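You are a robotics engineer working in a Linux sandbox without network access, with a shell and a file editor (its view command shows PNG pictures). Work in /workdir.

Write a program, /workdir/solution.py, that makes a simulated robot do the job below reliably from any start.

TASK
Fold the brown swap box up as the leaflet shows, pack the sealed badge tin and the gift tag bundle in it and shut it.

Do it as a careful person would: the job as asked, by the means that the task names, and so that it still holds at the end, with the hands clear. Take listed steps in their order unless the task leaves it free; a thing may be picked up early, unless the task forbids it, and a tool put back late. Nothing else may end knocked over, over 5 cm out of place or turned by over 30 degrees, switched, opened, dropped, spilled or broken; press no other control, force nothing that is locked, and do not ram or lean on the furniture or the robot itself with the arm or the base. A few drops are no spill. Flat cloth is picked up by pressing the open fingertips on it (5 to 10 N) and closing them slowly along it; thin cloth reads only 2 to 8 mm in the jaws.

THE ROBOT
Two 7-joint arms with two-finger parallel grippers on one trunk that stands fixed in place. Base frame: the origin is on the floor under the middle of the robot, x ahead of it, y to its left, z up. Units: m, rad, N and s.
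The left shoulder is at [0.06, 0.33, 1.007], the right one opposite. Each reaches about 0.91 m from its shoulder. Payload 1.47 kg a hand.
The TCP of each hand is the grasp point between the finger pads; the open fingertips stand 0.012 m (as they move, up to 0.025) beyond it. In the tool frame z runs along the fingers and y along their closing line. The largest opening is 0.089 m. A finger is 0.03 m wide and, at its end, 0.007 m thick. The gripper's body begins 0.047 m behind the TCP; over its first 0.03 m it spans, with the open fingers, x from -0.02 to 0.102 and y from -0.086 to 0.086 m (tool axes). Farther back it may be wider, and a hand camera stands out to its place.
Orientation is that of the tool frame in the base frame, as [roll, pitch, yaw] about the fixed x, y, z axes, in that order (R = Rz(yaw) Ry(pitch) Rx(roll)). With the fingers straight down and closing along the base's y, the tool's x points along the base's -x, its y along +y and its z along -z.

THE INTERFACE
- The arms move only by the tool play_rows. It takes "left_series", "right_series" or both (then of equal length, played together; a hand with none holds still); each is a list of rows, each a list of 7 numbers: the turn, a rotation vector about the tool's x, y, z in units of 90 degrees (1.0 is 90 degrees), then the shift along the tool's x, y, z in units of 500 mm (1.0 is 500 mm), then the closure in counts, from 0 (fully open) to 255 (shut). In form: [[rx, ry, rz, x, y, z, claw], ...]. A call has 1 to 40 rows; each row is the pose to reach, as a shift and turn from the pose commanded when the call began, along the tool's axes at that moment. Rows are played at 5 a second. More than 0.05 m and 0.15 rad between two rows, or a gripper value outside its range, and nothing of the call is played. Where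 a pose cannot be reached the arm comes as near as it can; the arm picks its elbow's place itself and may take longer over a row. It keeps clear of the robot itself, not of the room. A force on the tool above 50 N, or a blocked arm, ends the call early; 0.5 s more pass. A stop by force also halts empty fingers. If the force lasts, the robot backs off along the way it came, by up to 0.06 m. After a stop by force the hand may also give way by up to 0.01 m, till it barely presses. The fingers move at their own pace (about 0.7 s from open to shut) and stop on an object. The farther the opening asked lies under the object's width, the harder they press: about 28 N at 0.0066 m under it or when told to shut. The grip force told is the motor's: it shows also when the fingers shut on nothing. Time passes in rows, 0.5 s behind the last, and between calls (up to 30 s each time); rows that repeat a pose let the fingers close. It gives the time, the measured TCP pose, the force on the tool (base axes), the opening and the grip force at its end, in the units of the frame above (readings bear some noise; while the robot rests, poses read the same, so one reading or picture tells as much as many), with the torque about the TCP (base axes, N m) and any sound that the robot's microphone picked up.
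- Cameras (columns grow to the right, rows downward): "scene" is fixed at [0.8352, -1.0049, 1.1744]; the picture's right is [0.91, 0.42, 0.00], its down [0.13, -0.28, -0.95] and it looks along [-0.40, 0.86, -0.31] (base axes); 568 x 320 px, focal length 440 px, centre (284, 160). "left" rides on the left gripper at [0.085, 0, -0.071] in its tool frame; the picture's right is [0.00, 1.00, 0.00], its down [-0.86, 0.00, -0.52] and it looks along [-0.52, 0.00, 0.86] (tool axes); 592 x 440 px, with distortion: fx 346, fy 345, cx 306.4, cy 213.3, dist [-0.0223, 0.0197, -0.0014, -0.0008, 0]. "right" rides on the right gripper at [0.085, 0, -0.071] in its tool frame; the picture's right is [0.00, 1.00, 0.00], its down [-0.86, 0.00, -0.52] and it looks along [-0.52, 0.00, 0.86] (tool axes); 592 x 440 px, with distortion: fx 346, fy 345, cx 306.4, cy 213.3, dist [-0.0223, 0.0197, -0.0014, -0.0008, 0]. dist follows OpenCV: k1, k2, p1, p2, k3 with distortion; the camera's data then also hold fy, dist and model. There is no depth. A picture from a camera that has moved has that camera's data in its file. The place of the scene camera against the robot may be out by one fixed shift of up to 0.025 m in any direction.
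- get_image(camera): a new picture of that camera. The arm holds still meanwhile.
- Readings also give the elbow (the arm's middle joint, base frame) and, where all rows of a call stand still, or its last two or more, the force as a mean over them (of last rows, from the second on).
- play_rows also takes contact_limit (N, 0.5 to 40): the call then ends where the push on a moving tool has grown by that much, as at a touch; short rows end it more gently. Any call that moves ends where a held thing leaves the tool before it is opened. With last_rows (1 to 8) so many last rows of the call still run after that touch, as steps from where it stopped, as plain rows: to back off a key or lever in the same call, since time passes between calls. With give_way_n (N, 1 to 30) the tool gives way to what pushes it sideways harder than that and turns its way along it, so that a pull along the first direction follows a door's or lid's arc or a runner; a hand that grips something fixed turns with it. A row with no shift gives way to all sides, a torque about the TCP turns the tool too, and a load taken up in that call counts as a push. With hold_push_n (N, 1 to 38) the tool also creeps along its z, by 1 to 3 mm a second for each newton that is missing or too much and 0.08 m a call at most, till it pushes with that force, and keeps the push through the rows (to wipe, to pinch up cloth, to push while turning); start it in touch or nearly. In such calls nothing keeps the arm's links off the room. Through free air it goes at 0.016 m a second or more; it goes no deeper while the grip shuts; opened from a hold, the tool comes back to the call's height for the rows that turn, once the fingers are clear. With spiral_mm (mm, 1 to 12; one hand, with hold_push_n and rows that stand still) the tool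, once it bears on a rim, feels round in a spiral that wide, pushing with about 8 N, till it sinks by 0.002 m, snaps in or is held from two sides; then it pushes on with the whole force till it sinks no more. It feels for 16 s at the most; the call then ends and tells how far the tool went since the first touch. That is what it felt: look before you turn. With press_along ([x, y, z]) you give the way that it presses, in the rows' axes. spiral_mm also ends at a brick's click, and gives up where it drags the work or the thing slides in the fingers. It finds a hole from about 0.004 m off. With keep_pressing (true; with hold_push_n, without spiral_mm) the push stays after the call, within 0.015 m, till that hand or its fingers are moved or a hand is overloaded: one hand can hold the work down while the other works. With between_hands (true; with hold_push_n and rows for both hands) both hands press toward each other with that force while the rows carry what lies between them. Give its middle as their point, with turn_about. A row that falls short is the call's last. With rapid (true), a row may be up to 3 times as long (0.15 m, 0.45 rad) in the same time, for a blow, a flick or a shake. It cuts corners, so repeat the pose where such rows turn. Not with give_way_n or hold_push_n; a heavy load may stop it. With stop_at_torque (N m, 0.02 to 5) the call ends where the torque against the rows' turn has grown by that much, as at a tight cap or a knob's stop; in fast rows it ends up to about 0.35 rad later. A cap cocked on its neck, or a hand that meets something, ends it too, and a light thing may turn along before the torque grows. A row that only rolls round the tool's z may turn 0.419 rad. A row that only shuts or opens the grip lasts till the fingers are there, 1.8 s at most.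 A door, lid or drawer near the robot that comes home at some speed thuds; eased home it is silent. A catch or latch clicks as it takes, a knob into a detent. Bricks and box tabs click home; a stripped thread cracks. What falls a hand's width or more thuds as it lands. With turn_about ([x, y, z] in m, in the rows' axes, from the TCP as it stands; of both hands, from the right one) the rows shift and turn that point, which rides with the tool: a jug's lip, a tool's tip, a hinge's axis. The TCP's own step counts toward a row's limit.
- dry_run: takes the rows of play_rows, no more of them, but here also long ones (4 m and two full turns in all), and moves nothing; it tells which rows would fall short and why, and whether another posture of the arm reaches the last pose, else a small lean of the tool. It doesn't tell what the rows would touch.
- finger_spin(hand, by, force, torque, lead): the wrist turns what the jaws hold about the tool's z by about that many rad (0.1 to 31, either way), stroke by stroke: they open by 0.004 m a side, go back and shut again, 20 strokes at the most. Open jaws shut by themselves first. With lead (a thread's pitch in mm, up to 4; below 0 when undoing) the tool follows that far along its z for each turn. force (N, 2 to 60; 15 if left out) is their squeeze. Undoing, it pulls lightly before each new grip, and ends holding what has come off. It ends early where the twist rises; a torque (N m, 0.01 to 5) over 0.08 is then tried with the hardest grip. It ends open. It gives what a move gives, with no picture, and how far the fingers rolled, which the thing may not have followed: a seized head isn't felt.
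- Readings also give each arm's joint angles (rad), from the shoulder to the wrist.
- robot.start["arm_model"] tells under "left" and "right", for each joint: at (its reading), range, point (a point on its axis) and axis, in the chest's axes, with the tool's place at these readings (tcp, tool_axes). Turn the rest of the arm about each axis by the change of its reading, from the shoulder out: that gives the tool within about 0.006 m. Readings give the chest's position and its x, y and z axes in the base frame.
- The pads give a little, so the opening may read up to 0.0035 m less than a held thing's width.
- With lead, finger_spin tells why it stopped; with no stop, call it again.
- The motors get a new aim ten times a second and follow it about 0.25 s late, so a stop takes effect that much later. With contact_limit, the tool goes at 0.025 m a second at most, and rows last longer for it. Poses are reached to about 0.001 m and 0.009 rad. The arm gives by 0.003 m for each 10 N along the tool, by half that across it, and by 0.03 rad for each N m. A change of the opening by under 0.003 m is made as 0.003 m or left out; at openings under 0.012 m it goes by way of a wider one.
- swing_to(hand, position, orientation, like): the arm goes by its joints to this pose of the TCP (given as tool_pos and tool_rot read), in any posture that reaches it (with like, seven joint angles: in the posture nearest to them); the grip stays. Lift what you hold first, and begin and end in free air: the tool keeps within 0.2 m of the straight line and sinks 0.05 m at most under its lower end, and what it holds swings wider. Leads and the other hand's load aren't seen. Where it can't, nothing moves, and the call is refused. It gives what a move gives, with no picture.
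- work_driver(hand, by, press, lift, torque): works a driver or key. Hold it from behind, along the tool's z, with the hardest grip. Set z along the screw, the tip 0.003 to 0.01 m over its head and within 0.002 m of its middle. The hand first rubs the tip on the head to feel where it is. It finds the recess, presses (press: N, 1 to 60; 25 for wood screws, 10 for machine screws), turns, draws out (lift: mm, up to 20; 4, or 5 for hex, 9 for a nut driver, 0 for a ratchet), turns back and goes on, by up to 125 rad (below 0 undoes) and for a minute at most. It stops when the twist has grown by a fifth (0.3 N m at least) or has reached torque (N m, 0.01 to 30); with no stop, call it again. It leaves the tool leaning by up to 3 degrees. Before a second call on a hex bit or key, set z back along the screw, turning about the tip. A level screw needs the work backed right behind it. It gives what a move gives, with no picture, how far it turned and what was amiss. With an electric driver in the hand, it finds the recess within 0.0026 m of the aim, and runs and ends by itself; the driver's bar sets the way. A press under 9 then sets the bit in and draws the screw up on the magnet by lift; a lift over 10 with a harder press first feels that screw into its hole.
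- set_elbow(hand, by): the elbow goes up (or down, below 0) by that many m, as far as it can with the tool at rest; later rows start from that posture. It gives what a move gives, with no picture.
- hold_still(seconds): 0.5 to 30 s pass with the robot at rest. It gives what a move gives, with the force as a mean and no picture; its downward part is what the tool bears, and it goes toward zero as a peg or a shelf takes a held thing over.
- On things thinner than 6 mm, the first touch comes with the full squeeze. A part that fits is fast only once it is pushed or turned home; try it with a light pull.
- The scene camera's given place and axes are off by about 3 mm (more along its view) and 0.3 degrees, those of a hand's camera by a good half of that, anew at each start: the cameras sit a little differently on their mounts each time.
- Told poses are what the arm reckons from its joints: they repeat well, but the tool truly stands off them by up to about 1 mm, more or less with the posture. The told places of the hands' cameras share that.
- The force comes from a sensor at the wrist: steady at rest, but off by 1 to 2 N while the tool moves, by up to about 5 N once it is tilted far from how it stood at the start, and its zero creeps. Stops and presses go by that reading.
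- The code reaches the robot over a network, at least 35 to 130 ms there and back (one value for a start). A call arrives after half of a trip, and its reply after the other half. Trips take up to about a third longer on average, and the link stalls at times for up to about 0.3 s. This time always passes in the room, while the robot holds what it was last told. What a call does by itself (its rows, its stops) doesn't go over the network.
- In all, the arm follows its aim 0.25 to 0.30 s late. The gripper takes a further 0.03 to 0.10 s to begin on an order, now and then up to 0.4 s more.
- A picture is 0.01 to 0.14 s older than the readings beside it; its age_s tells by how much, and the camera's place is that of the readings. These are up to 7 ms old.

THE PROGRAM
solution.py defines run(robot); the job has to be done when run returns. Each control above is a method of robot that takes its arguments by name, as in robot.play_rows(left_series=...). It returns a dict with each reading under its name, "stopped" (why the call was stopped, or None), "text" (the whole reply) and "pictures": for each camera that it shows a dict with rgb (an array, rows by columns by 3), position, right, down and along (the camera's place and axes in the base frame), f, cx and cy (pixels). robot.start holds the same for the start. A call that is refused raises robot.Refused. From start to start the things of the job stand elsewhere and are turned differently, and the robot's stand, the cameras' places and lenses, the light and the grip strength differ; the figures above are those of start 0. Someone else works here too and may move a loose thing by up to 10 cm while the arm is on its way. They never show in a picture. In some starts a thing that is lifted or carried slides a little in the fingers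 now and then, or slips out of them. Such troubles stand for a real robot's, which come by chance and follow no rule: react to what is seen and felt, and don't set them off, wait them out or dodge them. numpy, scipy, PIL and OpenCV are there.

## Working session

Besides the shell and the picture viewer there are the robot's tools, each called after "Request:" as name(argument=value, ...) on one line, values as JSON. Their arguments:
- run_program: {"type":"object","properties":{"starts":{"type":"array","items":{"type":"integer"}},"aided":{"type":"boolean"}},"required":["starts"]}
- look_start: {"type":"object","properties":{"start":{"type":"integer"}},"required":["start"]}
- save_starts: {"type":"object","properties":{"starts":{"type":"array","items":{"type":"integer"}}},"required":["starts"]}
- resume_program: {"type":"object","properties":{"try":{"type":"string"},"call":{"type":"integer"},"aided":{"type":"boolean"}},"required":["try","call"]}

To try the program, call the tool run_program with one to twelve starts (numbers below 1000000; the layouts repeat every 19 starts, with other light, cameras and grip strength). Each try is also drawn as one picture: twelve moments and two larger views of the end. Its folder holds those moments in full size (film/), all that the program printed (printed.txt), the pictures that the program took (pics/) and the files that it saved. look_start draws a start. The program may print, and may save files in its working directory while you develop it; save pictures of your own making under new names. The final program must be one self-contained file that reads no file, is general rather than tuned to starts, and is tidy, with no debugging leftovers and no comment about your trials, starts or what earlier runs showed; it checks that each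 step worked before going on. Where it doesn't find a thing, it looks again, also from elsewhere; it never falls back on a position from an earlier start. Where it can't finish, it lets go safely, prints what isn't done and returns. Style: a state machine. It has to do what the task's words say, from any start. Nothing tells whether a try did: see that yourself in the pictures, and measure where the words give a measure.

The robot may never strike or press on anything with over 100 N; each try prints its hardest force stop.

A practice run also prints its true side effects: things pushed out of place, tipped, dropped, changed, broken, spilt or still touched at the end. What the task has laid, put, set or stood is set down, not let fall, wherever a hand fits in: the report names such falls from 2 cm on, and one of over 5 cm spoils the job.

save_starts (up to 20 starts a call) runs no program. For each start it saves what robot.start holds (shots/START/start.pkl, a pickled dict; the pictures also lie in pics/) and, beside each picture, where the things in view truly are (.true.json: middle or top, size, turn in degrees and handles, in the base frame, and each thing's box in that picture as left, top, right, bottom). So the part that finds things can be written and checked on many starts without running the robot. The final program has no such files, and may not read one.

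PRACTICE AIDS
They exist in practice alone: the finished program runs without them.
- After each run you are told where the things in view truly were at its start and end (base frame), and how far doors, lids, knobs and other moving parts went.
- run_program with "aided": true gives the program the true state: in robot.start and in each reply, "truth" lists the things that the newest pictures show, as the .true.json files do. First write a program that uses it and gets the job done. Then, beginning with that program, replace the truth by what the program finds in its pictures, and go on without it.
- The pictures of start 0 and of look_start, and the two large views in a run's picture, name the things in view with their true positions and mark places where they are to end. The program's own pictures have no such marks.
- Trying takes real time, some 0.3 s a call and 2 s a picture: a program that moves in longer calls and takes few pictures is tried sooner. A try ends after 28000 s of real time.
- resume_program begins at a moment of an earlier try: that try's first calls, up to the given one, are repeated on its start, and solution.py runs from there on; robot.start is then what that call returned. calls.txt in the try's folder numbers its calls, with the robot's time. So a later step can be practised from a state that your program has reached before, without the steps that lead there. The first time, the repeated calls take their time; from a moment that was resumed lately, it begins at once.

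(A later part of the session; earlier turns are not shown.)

```bash
cd /workdir/dev; cat src/p0*.py src/p1*.py src/p2*.py src/p3*.py
```

```text
"""Fold the swap box as its leaflet shows, pack the tin and the tags, and shut it.

Lengths on the box are in mm and angles in degrees; the base frame is in m. The box
frame has its origin under the middle of the box's floor, y toward the lid, z up.
"""
import contextlib
import copy
import enum
import itertools
import re
from collections import namedtuple
from functools import cached_property, partial

import cv2
import numpy as np
from scipy import ndimage
from scipy.spatial.transform import Rotation

HANDS = ("left", "right")
X, Y, Z = np.eye(3)
TABLE_Z = 0.735


class Trouble(Exception):
    """A step did not go as it should."""


class OutOfReach(Trouble):
    """An arm could not get to a pose."""


# ---------------------------------------------------------------- geometry

def sind(a):
    return np.sin(np.radians(a))


def cosd(a):
    return np.cos(np.radians(a))


def polar(a):
    return np.array([cosd(a), sind(a)])


def wrap(a):
    return (a + 180) % 360 - 180


def norm(v):
    return np.linalg.norm(v, axis=-1)


def dot(a, b):
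    return (a * b).sum(-1)


def unit(v):
    v = np.asarray(v, float)
    return v / np.maximum(norm(v), 1e-9)[..., None]


def across(v, axis):
    """The part of v at right angles to a unit axis."""
    return v - axis * dot(v, axis)[..., None]


def turn(axis, angle):
    """Rotation matrices about an axis, for one angle or many."""
    return Rotation.from_rotvec(np.multiply.outer(np.radians(angle), axis)).as_matrix()


def rotvec(R):
    return Rotation.from_matrix(R).as_rotvec()


# ---------------------------------------------------------------- the blank

Panel = namedtuple("Panel", "parent hinge outward outline")
THICK = 3.0


def _panels():
    """The flat blank. A name ending in - or + lies on that side of the box's x."""
    def both(*half):
        return np.array(list(half) + [(-x, y) for x, y in reversed(half)], float)

    panels = {
        "floor": Panel(None, 0, Z, both((76.5, -76.5), (76.5, 76.5))),
        "front": Panel("floor", 76.5, -Y, both((76.5, -76.5), (76.5, -119.6))),
        "rim": Panel("front", 119.6, -Y, both((74, -119.6), (74, -126.5))),
        "inner": Panel("rim", 126.5, -Y, both((73, -126.5), (70, -166.7), (60, -166.7),
                                              (58, -169.7), (26, -169.7), (24, -166.7))),
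        "back": Panel("floor", 76.5, Y, both((76.5, 76.5), (76.5, 119.6))),
        "lid": Panel("back", 119.6, Y, both((72, 119.6), (72, 262.6))),
        "flap": Panel("lid", 262.6, Y, both((66, 262.6), (55, 296.4))),
    }
    halves = {
        "side": ("floor", 76.5, X, [(76.5, -73.2), (119.6, -73.2), (119.6, 73.2), (76.5, 73.2)]),
        "front ear": ("side", 73.2, -Y, [(78.5, -73.2), (117, -73.2), (117, -110), (107.5, -128.5),
                                         (78.5, -128.5)]),
        "back ear": ("side", 73.2, Y, [(78.5, 73.2), (117, 73.2), (117, 102), (107, 122.3), (78.5, 122.3)]),
        "wing": ("lid", 72, X, [(72, 124), (82, 129), (93, 141), (106, 164), (106, 241), (72, 255)]),
    }
    for s in (-1, 1):
        for name, (parent, hinge, outward, outline) in halves.items():
            parent = parent if parent in panels else sided(parent, s)
            panels[sided(name, s)] = Panel(parent, hinge, outward * [s, 1, 1], np.array(outline) * [s, 1])
    return panels


def sided(name, s):
    return name + ("+" if s > 0 else "-")


def along_outline(outline, step):
    """Points spaced along a polygon, and the direction of its edge at each."""
    points, directions = [], []
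    for a, b in zip(outline, np.roll(outline, -1, 0)):
        n = max(1, round(norm(b - a) / step))
        points += [a + (b - a) * (i + 0.5) / n for i in range(n)]
        directions += [unit(b - a)] * n
    return np.array(points), np.array(directions)


def both_faces(points):
    return np.vstack([np.c_[points, np.full(len(points), z)] for z in (0, THICK)])


PANELS = _panels()
HINGES = [name for name in PANELS if name != "floor"]
CORNERS = {name: both_faces(p.outline) for name, p in PANELS.items()}
EDGE_POINTS = {name: both_faces(along_outline(p.outline, 5)[0]) for name, p in PANELS.items()}
FACE_POINTS = {name: np.c_[np.mgrid[tuple(map(slice, p.outline.min(0), p.outline.max(0), (6j, 6j)))].reshape(2, -1).T,
                           np.zeros(36)] for name, p in PANELS.items()}
EDGE_AHEAD = {name: both_faces(sum(along_outline(p.outline, 5))) for name, p in PANELS.items()}


class Box:
    """The box's place on the table and the angles of its creases."""

    def __init__(self, x=0.0, y=0.0, yaw=0.0, z=TABLE_Z, **angles):
        self.state = {"x": x, "y": y, "yaw": yaw, "z": z, **dict.fromkeys(HINGES, 0.0), **angles}

    def __getitem__(self, name):
        return self.state[name]

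    def but(self, changes):
        return Box(**{**self.state, **changes})

    @property
    def origin(self):
        return np.array([self["x"], self["y"], self["z"]])

    @property
    def axes(self):
        return turn(Z, self["yaw"])

    def to_base(self, points):
        return self.origin + np.asarray(points) @ self.axes.T / 1000

    def to_box(self, points):
        return (points - self.origin) @ self.axes * 1000

    def folded(self, flat):
        """Where points given on the flat panels now lie, by panel, in the box frame."""
        frames = {None: (np.eye(3), np.zeros(3))}
        for name, panel in PANELS.items():
            R, t = frames[panel.parent]
            if panel.parent:
                n, a = panel.outward, self[name]
                fold = (np.eye(3) + (cosd(a) - 1) * (np.outer(n, n) + np.outer(Z, Z))
                        + sind(a) * (np.outer(Z, n) - np.outer(n, Z)))
                pivot = n * panel.hinge + Z * THICK / 2
                R, t = R @ fold, t + R @ (pivot - fold @ pivot)
            frames[name] = R, t
        return [points @ frames[name][0].T + frames[name][1] for name, points in flat.items()]

    def cloud(self, flat=EDGE_POINTS):
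        return self.to_base(np.vstack(self.folded(flat)))


# ---------------------------------------------------------------- pictures

class View:
    """One picture of a hand camera, straightened and sorted by colour."""

    def __init__(self, hand, picture):
        self.hand = hand
        self.eye = np.array(picture["position"], float)
        self.axes = np.column_stack([picture[k] for k in ("right", "down", "along")])
        self.focal = np.array([picture["f"], picture.get("fy", picture["f"])], float)
        self.centre = np.array([picture["cx"], picture["cy"]], float)
        K = np.array([[self.focal[0], 0, self.centre[0]], [0, self.focal[1], self.centre[1]], [0, 0, 1]])
        dist = np.array(picture.get("dist", [0] * 5), float)
        rgb = cv2.undistort(np.asarray(picture["rgb"], np.float32), K, dist)
        self.shape = rgb.shape[:2]
        self.log = np.log(cv2.GaussianBlur(rgb, (0, 0), 0.7) + 4)
        light, red, yellow = self.log[..., 1], -np.diff(self.log)[..., 0], -np.diff(self.log)[..., 1]
        white = (light > np.percentile(light, 98) - 0.5) & (yellow < 0.36) & (red < 0.48) & (red > 0.1)
        if white.sum() < 500:
            raise Trouble("the picture shows no table")
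        light, red, yellow = (c - np.median(c[white]) for c in (light, red, yellow))
        self.light = light
        self.blue = (red < -0.3) & (yellow < -0.25) & (light > -2.2)
        self.bluish = (yellow < -0.14) & (red + yellow < -0.18) & (light > -2.2)
        self.golden = yellow > 0.25
        self.red = (red - yellow > 0.4) & (red > 0.45) & (light > -1.5)
        rusty = np.clip((red - 0.3 * yellow - 0.145) / 0.06, 0, 1)
        self.card = np.clip(yellow / 0.26, 0, 1) * (1 - rusty)
        self.rusty = (rusty > 0.5) & (yellow > 0.13) & ~self.red
        self.pale = (yellow < 0.12) & (np.abs(red) < 0.25) & (light > -0.75)
        dark = (light < -0.75) & (yellow < 0.15) | (light < -1.7)
        self.hidden = grown(shrunk(dark, 1), 4) | grown(self.blue | self.red, 3)

    @cached_property
    def evidence(self):
        """1 where the picture shows card, -1 where it shows something else, 0 where it tells nothing."""
        return np.where(self.hidden, 0, np.clip((self.card - 0.36) / 0.25, -1, 1))

    @cached_property
    def coarse(self):
        return cv2.resize(self.evidence, None, fx=0.5, fy=0.5, interpolation=cv2.INTER_AREA)

    def patches(self, kind):
        """Masks that may show a thing. Glare pales the tin's blue; it is then known by the sun printed on it."""
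        if kind == "tags":
            return [self.red]
        parts, _ = ndimage.label(ndimage.binary_fill_holes(self.bluish))
        return [self.blue, np.isin(parts, parts[self.golden]) & (parts > 0)]

    def hide(self, chain):
        """Disregard what lies behind a chain of balls: the other arm."""
        chain = np.linspace(chain[:-1], chain[1:], 6).reshape(-1, 4)
        pixels, depth = self.project(chain[:, :3], np.zeros(6))
        mask = self.hidden.astype(np.uint8)
        for at, far, radius in zip(pixels, depth, chain[:, 3]):
            if far > 0.06:
                cv2.circle(mask, tuple(at.astype(int).tolist()), int((radius + 0.006) / far * self.focal[0]), 1, -1)
        self.hidden = mask > 0

    def project(self, points, error):
        """Pixels and depths of points, given the error of the camera's mount (mm and degrees)."""
        local = ((points - self.eye) @ self.axes - error[:3] / 1000) @ turn(error[3:], 1.0)
        depth = local[..., 2]
        return local[..., :2] / np.maximum(depth, 0.02)[..., None] * self.focal + self.centre, depth

    def on_plane(self, pixels, error, z):
        """The points at height z that these pixels show."""
        rays = np.c_[(pixels - self.centre) / self.focal, np.ones(len(pixels))] @ turn(error[3:], 1.0).T @ self.axes.T
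        eye = self.eye + self.axes @ error[:3] / 1000
        return eye + rays * (z - eye[2]) / np.minimum(rays[:, 2:], -1e-3)

    def sample(self, image, pixels, outside=0.0):
        order = 0 if image.dtype == bool else 1
        return ndimage.map_coordinates(image, [pixels[..., 1], pixels[..., 0]], order=order, cval=outside)


def disc(radius):
    return cv2.getStructuringElement(cv2.MORPH_ELLIPSE, (2 * radius + 1,) * 2)


def grown(mask, radius):
    return cv2.dilate(mask.astype(np.uint8), disc(radius)) > 0


def shrunk(mask, radius):
    return cv2.erode(mask.astype(np.uint8), disc(radius)) > 0


def paint(shape, panels):
    """The silhouette of panels, each given by the pixels of its two faces' corners."""
    mask = np.zeros(shape, np.uint8)
    for corners in panels:
        low, high = np.split(np.round(np.clip(corners, -1e4, 1e4) * 16).astype(np.int32), 2)
        rims = np.stack([low, np.roll(low, 1, 0), np.roll(high, 1, 0), high], 1)
        for polygon in (low, high, *rims):
            cv2.fillPoly(mask, [polygon], 1, shift=4)
    return mask


class Eyes:
    """Finds the box in pictures by fitting its silhouette."""

    BLUR_SHIFT = 0.2

    def __init__(self):
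        self.error = {hand: np.zeros(6) for hand in HANDS}

    def pixels(self, view, points):
        return view.project(points, self.error[view.hand])[0]

    def seen(self, view, image, points, outside=0.0):
        return view.sample(image, self.pixels(view, points), outside)

    def silhouette(self, view, box, scale=1.0):
        shape = tuple(round(n * scale) for n in view.shape)
        return paint(shape, [(self.pixels(view, box.to_base(c)) + 0.5) * scale - 0.5 for c in box.folded(CORNERS)])

    def search(self, views, box, reach, yaws):
        """The best place for the box, folded as it is, within reach of where it was thought to be."""
        cell, half = 0.004, 85
        n = round(reach / cell)
        steps = np.arange(-n - half, n + half + 1) * cell
        plane = box.origin + steps[None, :, None] * X + steps[:, None, None] * Y
        evidence = [self.seen(v, v.evidence, plane).astype(np.float32) for v in views]
        best = (-np.inf,)
        for yaw in yaws:
            score = 0
            panels = [box.but({"yaw": yaw}).to_base(c) for c in box.folded(CORNERS)]
            for view, image in zip(views, evidence):
                rays = [(c - view.eye) / np.maximum(view.eye[2] - c[:, 2:], 0.05) for c in panels]
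                cast = [view.eye + r * (view.eye[2] - box["z"]) - box.origin for r in rays]
                shape = paint((2 * half + 1,) * 2, [c[:, :2] / cell + half for c in cast]) > 0
                score = score + cv2.matchTemplate(image, (2 * shape - grown(shape, 3)).astype(np.float32), cv2.TM_CCORR)
            _, value, _, (i, j) = cv2.minMaxLoc(score)
            best = max(best, (value, box["x"] + (i - n) * cell, box["y"] + (j - n) * cell, yaw))
        return box.but(dict(zip(("x", "y", "yaw"), best[1:])))

    def cover(self, views, box):
        """How much more card than anything else the silhouette covers."""
        return sum((self.silhouette(view, box, 0.5) * view.coarse).sum() for view in views)

    def scan(self, views, box, name, angles):
        """The angle of one crease at which the silhouette covers the card best."""
        scores = [self.cover(views, box.but({name: a})) - 0.8 * abs(a - box[name]) for a in angles]
        return box.but({name: float(angles[np.argmax(scores)])})

    def agreement(self, view, box):
        """The share of the box's silhouette, near its outline, where the picture shows card."""
        shape = self.silhouette(view, box) > 0
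        band = shrunk(shape, 6) & ~shrunk(shape, 40) & ~view.hidden
        return (view.card[band] > 0.4).mean() if band.sum() > 2000 else 1.0

    def edges(self, view, box, reach):
        """Silhouette points that show: their index, outward normal, and how far out the card's edge lies."""
        at = self.pixels(view, box.cloud())
        normal = unit(self.pixels(view, box.cloud(EDGE_AHEAD)) - at)[:, ::-1] * [1, -1]
        fine = self.silhouette(view, box, 3) > 0
        index, at, normal = np.tile(np.arange(len(at)), 2), np.vstack([at, at]), np.vstack([normal, -normal])
        keep = np.ones(len(at), bool)
        for out, wanted in ((-1.5, True), (0.7, False), (2, False), (4, False)):
            keep &= view.sample(fine, (at + normal * out) * 3 + 1) == wanted
        for out in (-3, 0, 3):
            keep &= ~view.sample(view.hidden, at + normal * out, True)
        index, at, normal = index[keep], at[keep], normal[keep]
        steps = np.arange(-reach - 2, reach + 2.1, 0.5)
        line = at[:, None] + normal[:, None] * steps[:, None]
        profile = view.sample(view.card, line)
        drop = -ndimage.gaussian_filter1d(profile, 2.0, axis=1, order=1, mode="nearest") * 6
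        drop[view.sample(view.hidden, line, True)] = 0
        peak = 3 + np.argmax((drop * (1 - 0.4 * np.abs(steps) / reach))[:, 3:-3], axis=1)
        a, b, c = (drop[np.arange(len(at)), peak + k] for k in (-1, 0, 1))
        offset = steps[peak] + np.clip(0.25 * (a - c) / np.minimum(a - 2 * b + c, -1e-6), -0.5, 0.5) - self.BLUR_SHIFT
        return index, normal, np.where(b > 0.35, offset, np.nan)

    def fit(self, views, box, slack, calibrate=False):
        """Refine the quantities named in slack, each expected within its slack of its value.

        Returns the box and the share of its outline that matches.
        """
        names = list(slack)
        hands = HANDS if calibrate else ()
        sigma = np.array([slack[n] for n in names] + [2, 2, 3, 0.25, 0.25, 0.25] * len(hands), float)
        prior = np.concatenate([[box[n] for n in names], *[np.zeros(6) for _ in hands]])
        value = np.concatenate([prior[:len(names)], *[self.error[h] for h in hands]])

        def unpack(values):
            errors = dict(zip(hands, values[len(names):].reshape(-1, 6)))
            return box.but(dict(zip(names, values))), {**self.error, **errors}

        def outline(values, found):
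            guess, errors = unpack(values)
            cloud = guess.cloud()
            return np.concatenate([dot(v.project(cloud[i], errors[v.hand])[0], normal)
                                   for v, (i, normal, _) in zip(views, found)])

        for reach in (16, 12, 8, 5, 3, 3):
            guess, self.error = unpack(value)
            found = [self.edges(v, guess, reach) for v in views]
            miss = np.concatenate([f[2] for f in found])
            here = outline(value, found)
            J = np.column_stack([(outline(value + d, found) - here) * 100 for d in np.diag(sigma / 100)])
            step = np.zeros(len(value))
            for _ in range(6):
                left = np.nan_to_num(miss - J @ step, nan=1e3)
                weight = 0.4 / (1 + (left / (reach / 3)) ** 2) ** 2
                H = J.T @ (J * weight[:, None]) + np.eye(len(value))
                step = np.linalg.solve(H, J.T @ (weight * np.nan_to_num(miss)) + (prior - value) / sigma)
            value = value + step * sigma
        guess, self.error = unpack(value)
        match = np.clip(2 - np.abs(left) / 1.5, 0, 1).sum() / max(len(left), 60)
        return guess, match


# ---------------------------------------------------------------- the table and what stands on it

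Kind = namedtuple("Kind", "colour_height width length")
KINDS = {"tags": Kind(16, 48, 80), "tin": Kind(13, 54, 54)}


class Thing(namedtuple("Thing", "kind origin yaw")):
    """The tin or the tags. Its frame stands under its middle, with x across its width."""

    @property
    def axes(self):
        return turn(Z, self.yaw)

    @property
    def balls(self):
        spec = KINDS[self.kind]
        half = self.axes[:, 1] * (spec.length - spec.width) / 2000
        return np.c_[self.origin + np.outer([-1, 0, 1], half) + 0.004 * Z, np.full(3, spec.width / 2000 + 0.003)]

    def gap(self, points):
        """How far the nearest of these points is from it, seen from above."""
        return (norm((points[..., None, :] - self.balls[:, :3])[..., :2]) - self.balls[:, 3]).min((-1, -2))


def spot_thing(eyes, views, kind, floor_z=TABLE_Z):
    """The tin or the tags, known by colour and size; None if no picture shows the whole of it."""
    spec, cell = KINDS[kind], 0.001
    top = floor_z + spec.colour_height / 1000
    sightings = []
    for view, mask in ((view, mask) for view in views for mask in view.patches(kind)):
        blobs, _ = ndimage.label(grown(mask, 1))
        found = []
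        for label, region in enumerate(ndimage.find_objects(blobs), 1):
            rows, columns = np.nonzero(mask[region] & (blobs[region] == label))
            if len(rows) >= 20:
                pixels = np.c_[columns + region[1].start, rows + region[0].start]
                found.append(view.on_plane(pixels, eyes.error[view.hand], top)[:, :2] / cell)
        # The band round the tags cuts their colour in two, so pairs of patches are tried as well.
        for patches in [*itertools.combinations(found, 1), *itertools.combinations(found, 2)]:
            if norm(patches[0][0] - patches[-1][0]) > 2 * spec.length:
                continue
            points = np.vstack(patches).astype(np.float32)
            middle, sides, angle = cv2.minAreaRect(points)
            origin = np.array([middle[0] * cell, middle[1] * cell, floor_z])
            distance = norm(origin - view.eye)
            misfit = abs(min(sides) - spec.width) + abs(max(sides) - spec.length)
            covered = len(points) * (distance / view.focal[0] / cell) ** 2 / (spec.width * spec.length)
            if misfit < 20 and covered > 0.25 and distance < 1.1:
                yaw = angle + (90 if sides[0] > sides[1] else 0)
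                sightings.append((misfit + 40 * distance, Thing(kind, origin, yaw)))
    if not sightings:
        return None
    support = [sum(norm(a.origin - b.origin) < 0.02 for _, b in sightings) for _, a in sightings]
    return min(zip(support, sightings), key=lambda s: s[1][0] - 10 * s[0])[1][1]


class Room:
    """Where the table is bare, and how far any point is from what stands on it."""

    CELL = 0.008
    CORNER = np.array([0.1, -1.0, TABLE_Z])
    SIZE = (130, 210, 50)

    def __init__(self, eyes, views, box, things):
        cells = self.CORNER + np.indices((*self.SIZE[:2], 1))[:, :, :, 0].transpose(1, 2, 0) * self.CELL
        table = floor = np.zeros(self.SIZE[:2], bool)
        ahead = cells[..., 0] > 0.2
        clear = []
        for view in views:
            bare, wood = self.bare_pixels(eyes, view, box)
            table = table | eyes.seen(view, bare, cells) & ahead
            floor = floor | eyes.seen(view, wood, cells)
            clear.append(bare | wood)
        for thing in things:
            table |= norm((cells - thing.origin)[..., :2]) < KINDS[thing.kind].length / 2000 + 0.015
        hull = cv2.convexHull(np.argwhere(table)[:, ::-1].astype(np.int32))
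        self.table = cv2.fillConvexPoly(np.zeros(table.shape, np.uint8), hull, 1) > 0
        standing = ~table & ~grown(floor, 1) & ahead & (self.table | (cells[..., 0] > 0.5))
        standing = grown(shrunk(standing, 1), 1)
        column = cells[standing][:, None] + Z * self.CELL * np.arange(self.SIZE[2])[:, None]
        empty = np.any([eyes.seen(view, mask, column) for view, mask in zip(views, clear)], axis=0)
        layers = np.zeros(table.shape)
        layers[standing] = (np.cumsum(empty, axis=1) < 2).sum(1)
        layers = ndimage.grey_closing(layers, footprint=disc(5))
        solid = np.arange(self.SIZE[2]) < layers[..., None]
        self.height = layers * self.CELL
        self.distance = (ndimage.distance_transform_edt(~solid) - ndimage.distance_transform_edt(solid)) * self.CELL
        self.inset = (ndimage.distance_transform_edt(self.table) - ndimage.distance_transform_edt(~self.table)) * self.CELL

    @staticmethod
    def bare_pixels(eyes, view, box):
        """The even table top that joins on to the blank, with the blank; and the wooden floor."""
        slope = np.hypot(*np.gradient(view.light))
        even = view.pale & (slope < max(0.018, 3.5 * np.median(slope[view.pale])))
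        blank = grown(eyes.silhouette(view, box), 2) & ~view.hidden
        parts, _ = ndimage.label(shrunk(even, 5))
        contact = np.bincount(parts[grown(blank, 12)], minlength=1)
        joined = np.isin(parts, np.nonzero(contact[1:] > 0.15 * contact[1:].sum())[0] + 1)
        return grown(joined, 7) | blank, grown(shrunk(grown(view.rusty, 1), 6), 6)

    def lookup(self, field, points):
        index = ((points - self.CORNER) / self.CELL)[..., :field.ndim]
        return ndimage.map_coordinates(field, np.moveaxis(index, -1, 0), order=1, mode="nearest")

    def clearance(self, points):
        return self.lookup(self.distance, points) + np.maximum(0, points[..., 2] - TABLE_Z - self.SIZE[2] * self.CELL)

    def on_table(self, points):
        """How far inside the table's edge points lie."""
        return self.lookup(self.inset, points)
```

```bash
cd /workdir/dev; cat src/p4*.py src/p5*.py
```

```text
# ---------------------------------------------------------------- the arms

Pose = namedtuple("Pose", "p R width")
SHOULDER = {"left": np.array([0.06, 0.33, 1.007]), "right": np.array([0.06, -0.33, 1.007])}
UPPER_ARM, FOREARM, WRIST_OFFSET, HAND_LENGTH = 0.2977, 0.3512, 0.076, 0.247
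OPEN = 88.7


def other(hand):
    return HANDS[hand == "left"]


def tip_length(width):
    """How far the fingertips stand beyond the TCP, in m."""
    return np.sqrt(0.055 ** 2 - (0.035465 - (OPEN - width) / 2000) ** 2) - 0.030039


def lean(toward, angle):
    """The direction of the fingers when the wrist leans that way from upright."""
    return -Z * cosd(angle) - toward * sind(angle)


def hand_at(tip, fingers, closing, camera, width=0.0, pad=0):
    """The pose with the fingertips' middle at tip, or one pad's tip (-1 or 1 along closing)."""
    z = unit(fingers)
    y = unit(across(closing, z))
    R = np.column_stack([np.cross(y, z), y, z])
    p = (np.asarray(tip) - y * pad * width / 2) / 1000 - z * tip_length(width)
    return Pose(p, R if R[:, 0] @ camera >= 0 else R * [-1, -1, 1], width)


def camera_at(eye, target, down):
    """The pose from which the hand's camera shows target clear of the fingers."""
    sight = unit(target - eye)
    down = unit(across(down, sight))
    R = np.column_stack([np.cross(down, sight), down, sight]) @ turn(X, -9)
    R = R @ np.array([[0, 1, 0], [-0.8552, 0, -0.5182], [-0.5182, 0, 0.8552]])
    return Pose(eye / 1000 - R @ [0.085, 0, -0.071], R, OPEN)


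def shifted(pose, by):
    return pose._replace(p=pose.p + np.asarray(by) / 1000)


def backed(pose, by):
    return shifted(pose, -by * pose.R[:, 2])


def in_base(frame, pose):
    return Pose(frame.origin + frame.axes @ pose.p, frame.axes @ pose.R, pose.width)


def halfway(hand, a, b):
    """An easy pose between two others, high up on an arc about the shoulder."""
    spokes = across(np.array([a.p, b.p]) - SHOULDER[hand], Z)
    ahead = unit(unit(spokes).sum(0))
    tip = across(SHOULDER[hand], Z) + ahead * np.clip(norm(spokes).mean(), 0.35, 0.5) + Z * max(a.p[2], b.p[2], 1.02)
    return hand_at(tip * 1000, -Z, np.cross(Z, ahead), ahead, a.width)


def posture(hand, p, R):
    """Elbow-up joint angles (degrees) for many poses, with the wrist's and the elbow's places."""
    z = R[..., 2]
    root = p - HAND_LENGTH * z - SHOULDER[hand]
    forearm = unit(root - 0.25 * Z)
    for _ in range(4):
        out = unit(across(forearm, z))
        wrist = root - WRIST_OFFSET * out
        ahead = unit(wrist * [1, 1, 0])
        span = norm(wrist)
        pitch = np.degrees(np.arctan2(norm(wrist[..., :2]), wrist[..., 2]))
        upper, lower = (np.degrees(np.arccos(np.clip((a * a + span ** 2 - b * b) / (2 * a * span), -1, 1)))
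                        for a, b in ((UPPER_ARM, FOREARM), (FOREARM, UPPER_ARM)))
        slope = (pitch + lower + 12.75)[..., None]
        forearm = ahead * sind(slope) + Z * cosd(slope)

    def angle(a, b, about):
        return np.degrees(np.arctan2(dot(np.cross(a, b), about), dot(a, b)))

    bend = unit(np.cross(forearm, z))
    joints = np.stack([angle(ahead, X, Z), pitch - upper - 10.16, 0 * span, upper + lower + 22.91,
                       angle(bend, np.cross(Z, ahead), forearm), angle(forearm, z, bend),
                       angle(R[..., 0], out, z)], -1)
    joints[..., ::2] *= np.sign(SHOULDER[hand][1])
    rise = (pitch - upper)[..., None]
    elbow = UPPER_ARM * (ahead * sind(rise) + Z * cosd(rise))
    return joints, wrist + SHOULDER[hand], elbow + SHOULDER[hand]


BALL_RADII = np.array([14, 14, 16, 16, 18, 18, 28, 28, 24, 20, 40, 40, 44, 48, 60, 50, 52, 55, 65, 60, 65]) / 1000
FINGER_BALLS = 6


def balls(hand, p, R, width):
    """Centres of the balls that stand for fingers, camera, gripper and arm, with the arm's joint angles."""
    joints, wrist, elbow = posture(hand, p, R)
    local = []
    for w in width:
        tip = tip_length(w) * 1000
        pairs = [(w / 2 + 6, tip - 10), (w / 2 + 8, tip - 35), (36 + 0.37 * w, tip - 66), (26, -70)]
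        local.append([(0, s * y, z) for y, z in pairs for s in (-1, 1)]
                     + [(92, 0, -83), (55, 0, -110), (0, -18, -115), (0, 18, -115), (0, 0, -165), (0, 0, -225)])
    gripper = p[..., None, :] + np.array(local) / 1000 @ np.swapaxes(R, -1, -2)
    arm = [*np.linspace(wrist, elbow, 5), (elbow + SHOULDER[hand]) / 2, 0 * elbow + SHOULDER[hand]]
    return np.concatenate([gripper, np.stack(arm, -2)], -2), joints, wrist


def arm_balls(hand, poses):
    """The balls of one arm at each of these poses, as x, y, z and radius."""
    centres = balls(hand, *(np.array(values) for values in zip(*poses)))[0]
    return np.concatenate([centres, np.broadcast_to(BALL_RADII[:, None], (*centres.shape[:2], 1))], -1)


def arms_gap(a, b):
    """The least distance between two arms, given the centres of their balls."""
    squares = dot(a, a)[..., None] + dot(b, b)[..., None, :] - 2 * a @ np.swapaxes(b, -1, -2)
    return (np.sqrt(np.abs(squares)) - BALL_RADII - BALL_RADII[:, None]).min((-1, -2))


class Rig:
    """Moves the hands through poses of the base frame and keeps their last readings."""

    def __init__(self, robot):
        self.robot = robot
        self.reply = robot.start
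        self.clicks = 0
        self.aim = {hand: self.pose(hand) for hand in HANDS}

    def pose(self, hand):
        R = Rotation.from_euler("xyz", self.reply[hand + "_tool_rot"]).as_matrix()
        return Pose(np.array(self.reply[hand + "_tool_pos"]), R, self.reply[hand + "_width"] * 1000)

    def force(self, hand):
        return np.array(self.reply[hand + "_wrist_force"])

    def sync(self, hand):
        self.aim[hand] = self.pose(hand)._replace(width=self.aim[hand].width)

    def call(self, control, **arguments):
        try:
            reply = getattr(self.robot, control)(**arguments)
        except self.robot.Refused as refusal:
            raise OutOfReach(f"{control} was refused: {refusal}") from None
        self.clicks += sum(line.count("click") for line in reply["text"].splitlines() if "heard" in line)
        return reply

    def view(self, hand):
        view = View(hand, self.call("get_image", camera=hand)["pictures"][hand])
        view.hide(arm_balls(other(hand), [self.pose(other(hand))])[0])
        return view

    def swing(self, hand, pose):
        self.reply = self.call("swing_to", hand=hand, position=pose.p.tolist(),
                               orientation=Rotation.from_matrix(pose.R).as_euler("xyz").tolist(),
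                               like=np.radians(posture(hand, pose.p, pose.R)[0]).tolist())
        self.sync(hand)
        if self.reply["stopped"]:
            raise Trouble(self.reply["stopped"])

    def rows(self, paths, step, spin):
        """Paths of equal length cut into rows of at most step mm and spin degrees."""
        rows, last = [], {hand: self.aim[hand] for hand in paths}
        for poses in zip(*paths.values()):
            goal = dict(zip(paths, poses))
            twist = {h: rotvec(last[h].R.T @ goal[h].R) for h in paths}
            size = max(max(norm(goal[h].p - last[h].p) * 1000 / step, np.degrees(norm(twist[h])) / spin) for h in paths)
            count = max(1, int(np.ceil(size - 1e-6)))
            for t in np.arange(1, count + 1) / count:
                rows.append({h: Pose(a.p + (goal[h].p - a.p) * t, a.R @ Rotation.from_rotvec(twist[h] * t).as_matrix(),
                                     a.width + (goal[h].width - a.width) * t) for h, a in last.items()})
            last = goal
        return rows

    def series(self, hand, rows):
        p, R, _ = self.aim[hand]
        return [[*(rotvec(R.T @ row[hand].R) / (np.pi / 2)).tolist(), *((row[hand].p - p) @ R / 0.5).tolist(),
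                 float(np.clip(255 * (1 - row[hand].width / OPEN), 0, 255))] for row in rows]

    def play(self, paths, step=30, spin=7.5, carrying=False, along=None, **options):
        """Play paths, by hand. Returns True if a touch that was asked for ended them."""
        rows, slips = self.rows(paths, step, spin), 0
        while rows:
            if along is not None:
                options["press_along"] = (along @ self.aim[next(iter(paths))].R).tolist()
            self.reply = self.call("play_rows", **{h + "_series": self.series(h, rows[:40]) for h in paths}, **options)
            stopped = self.reply["stopped"] or ""
            short = [line for line in self.reply["text"].splitlines() if "out of reach" in line]
            row = re.search(r"in row (\d+)", stopped)
            done = min(int(row[1]) if row else 40, 40, len(rows))
            self.aim.update(rows[done - 1])
            if stopped or short:
                for hand in paths:
                    self.sync(hand)
            if "as much as was asked" in stopped and not short:
                return True
            if "left the tool" in stopped and not carrying and slips < 4:
                slips += 1
                rows = self.rows({h: [r[h] for r in rows[done - 1:]] for h in paths}, step * 1.01, spin * 1.01)
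            elif stopped:
                raise Trouble(stopped)
            elif short and max(map(float, re.findall(r"short by ([\d.]+) m", short[0])), default=1) > 0.003:
                raise OutOfReach(short[0])
            else:
                rows = rows[done:]
        return False

    def go(self, hand, *poses, **options):
        return self.play({hand: poses}, **options)

    def grip(self, hand, width, **options):
        self.go(hand, self.aim[hand]._replace(width=width), **options)
        return self.pose(hand).width

    def push(self, hand, force, along, poses, **options):
        """Follow poses while pushing with a steady force."""
        self.go(hand, *poses, hold_push_n=force, along=along, **options)
        self.sync(hand)

    def press(self, hand, force, rows=8, along=-Z, **options):
        self.push(hand, force, along, [self.aim[hand]] * rows, **options)

    def unload(self, hand, by):
        """Back off from a push; only in free air does the hand stand where it was told."""
        self.sync(hand)
        self.go(hand, shifted(self.aim[hand], by))
        self.sync(hand)


# ---------------------------------------------------------------- choosing how and where to work

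PLACE = ("x", "y", "yaw")
MOVE_COST = 4
ARMS_APART = 0.035
BASE = Box(z=0.0)


def spread(points, count):
    """The indices, in order, of the last point and of those that lie farthest apart."""
    chosen = {len(points) - 1}
    distance = norm(points - points[-1])
    while len(chosen) < count and distance.max() > 0.004:
        chosen.add(distance.argmax())
        distance = np.minimum(distance, norm(points - points[distance.argmax()]))
    return sorted(chosen)


class Way:
    """One way for one hand to do a piece of work, as named legs of poses.

    A plan is a Way, a list of plans of which one is to be chosen, or a tuple of plans that are all needed.
    """

    partner = None

    def __init__(self, hand, legs, bias=0.0, **facts):
        self.hand, self.legs, self.bias = hand, legs, bias
        self.__dict__.update(facts)
        poses = [pose for leg in legs.values() for pose in leg]
        p, R, width = (np.array(values) for values in zip(*poses))
        keys = spread(np.c_[p, p - HAND_LENGTH * R[..., 2], 0.1 * R[..., 0]], 14)
        self.p, self.R, self.width = p[keys], R[keys], width[keys]

    def balls(self, origins, axes, keys=slice(None)):
        return balls(self.hand, origins[:, None] + self.p[keys] @ np.swapaxes(axes, 1, 2), axes[:, None] @ self.R[keys],
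                     self.width[keys])


def beside(partner, plan):
    """The plan, done while the other hand stays at the end of its way."""
    if not isinstance(plan, Way):
        return type(plan)(beside(partner, part) for part in plan)
    way = copy.copy(plan)
    way.partner = partner
    return way


def held(holds, *work):
    return [(hold, *beside(hold, work)) for hold in holds]


def excess(value, limit, scale):
    return (np.maximum(value - limit, 0) / scale) ** 2


class Planner:
    """Rates plans by how hard they are on the arm and how near they come to anything. Below 5 is at ease."""

    def __init__(self, room):
        self.room = room

    def strains(self, way, origins, axes, obstacles):
        """What speaks against a way in each of many frames. obstacles are balls, as rows of x, y, z, radius."""
        centres, joints, wrist = way.balls(origins, axes)
        span = norm(wrist - SHOULDER[way.hand])
        rolls = np.abs(np.unwrap(joints[..., 4::2], period=360, axis=1))
        terms = {"reach": excess(span, 0.62, 0.01) + excess(span, 0.643, 0.001) + excess(joints[..., 3], 165, 5),
                 "wrist": excess(-joints[..., 5], -22, 7) + excess(joints[..., 5], 160, 7),
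                 "roll": excess(rolls, 155, 7) + excess(rolls, 172, 2),
                 "table": excess(BALL_RADII + TABLE_Z - centres[..., 2], -0.008, 0.004)[..., FINGER_BALLS:],
                 "trunk": excess(BALL_RADII + 0.2 - centres[..., 0], 0, 0.01) * (centres[..., 2] < 0.9)}
        if way.partner:
            gap = arms_gap(centres, way.partner.balls(origins, axes, slice(-1, None))[0])
            terms["arms"] = excess(-gap, -ARMS_APART, 0.005)
        if self.room:
            terms["room"] = excess(np.minimum(BALL_RADII - self.room.clearance(centres), 0.03), -0.015, 0.007)
        if len(obstacles):
            gap = (norm(centres[..., None, :] - obstacles[:, :3]) - obstacles[:, 3]).min(-1) - BALL_RADII
            terms["obstacles"] = excess(-gap, -0.01, 0.005)
        return {name: term.reshape(len(origins), -1).max(1) for name, term in terms.items()}

    def cost(self, plan, origins, axes, obstacles=()):
        if isinstance(plan, Way):
            return plan.bias + sum(self.strains(plan, origins, axes, obstacles).values())
        costs = [self.cost(part, origins, axes, obstacles) for part in plan]
        return np.min(costs, 0) if isinstance(plan, list) else np.sum(costs, 0)

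    def choose(self, plan, frame, obstacles=()):
        """The cost of a plan in one frame, and the plan with its choices made."""
        if isinstance(plan, Way):
            return self.cost(plan, frame.origin[None], frame.axes[None], obstacles)[0], plan
        parts = [self.choose(part, frame, obstacles) for part in plan]
        if isinstance(plan, list):
            return min(parts, key=lambda part: part[0])
        return sum(part[0] for part in parts), tuple(part[1] for part in parts)

    def standing_cost(self, box, origins, axes, support):
        """The cost of the box itself standing in each frame, with these points of it over the table."""
        def placed(points):
            return origins[:, None] + points / 1000 @ np.swapaxes(axes, 1, 2)

        return (excess(-self.room.clearance(placed(self.outline(box))).min(1), -0.022, 0.006)
                + excess(-self.room.on_table(placed(support)).min(1), -0.012, 0.004))

    def place(self, box, plans, support, things, heading, shunned):
        """A better place for the box, for the first of these plans and if it can for the rest; None if it may stay."""
        grid = np.mgrid[0.3:0.72:0.015, -0.5:0.25:0.015, heading - 56:heading + 57:7].reshape(3, -1).T
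        places = np.vstack([[box["x"], box["y"], box["yaw"]], grid])
        origins, axes = np.c_[places[:, :2], np.full(len(places), box["z"])], turn(Z, places[:, 2])

        def distance(other_box):
            return 15 * norm(origins - other_box.origin) + np.abs(wrap(places[:, 2] - other_box["yaw"])) / 25

        total = self.standing_cost(box, origins, axes, support) + sum(20 * (distance(b) < 0.6) for b in shunned)
        stay = total[0] + excess(abs(wrap(box["yaw"] - heading)), 60, 4) + self.choose(plans[0], box)[0]
        if stay < MOVE_COST:
            return None
        total += distance(box)
        alive = 1 + np.argsort(total[1:])[:2500]
        total[alive] += self.cost(plans[0], origins[alive], axes[alive])
        now = total - distance(box)
        alive = alive[now[alive] < stay - MOVE_COST / 2]
        if not len(alive):
            return None
        alive = alive[np.argsort(total[alive])[:400]]
        for k, plan in enumerate(plans[1:6]):
            total[alive] += 0.4 * 0.85 ** k * np.minimum(self.cost(plan, origins[alive], axes[alive]), 10)
        outline = self.outline(box)
        start = min(self.room.clearance(box.to_base(outline)).min(), 0.012)
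        for i in alive:
            swept = np.vstack([b.to_base(outline) for b in between(box, box.but(dict(zip(PLACE, places[i]))))])
            total[i] += excess(-self.room.clearance(swept).min(), -start, 0.004)
            total[i] += sum(1.5 * (thing.gap(swept) < 0.03) for thing in things)
        return box.but(dict(zip(PLACE, places[alive[np.argmin(total[alive])]])))

    @staticmethod
    def outline(box):
        points = np.vstack(box.folded(EDGE_POINTS))[::7]
        return np.c_[points[:, :2], np.maximum(points[:, 2], 20)]


def between(a, b, count=8):
    """The box on its way from one place to another."""
    change = {"x": b["x"] - a["x"], "y": b["y"] - a["y"], "yaw": wrap(b["yaw"] - a["yaw"])}
    return [a.but({k: a[k] + t * change[k] for k in PLACE}) for t in np.linspace(0, 1, count + 1)]
```

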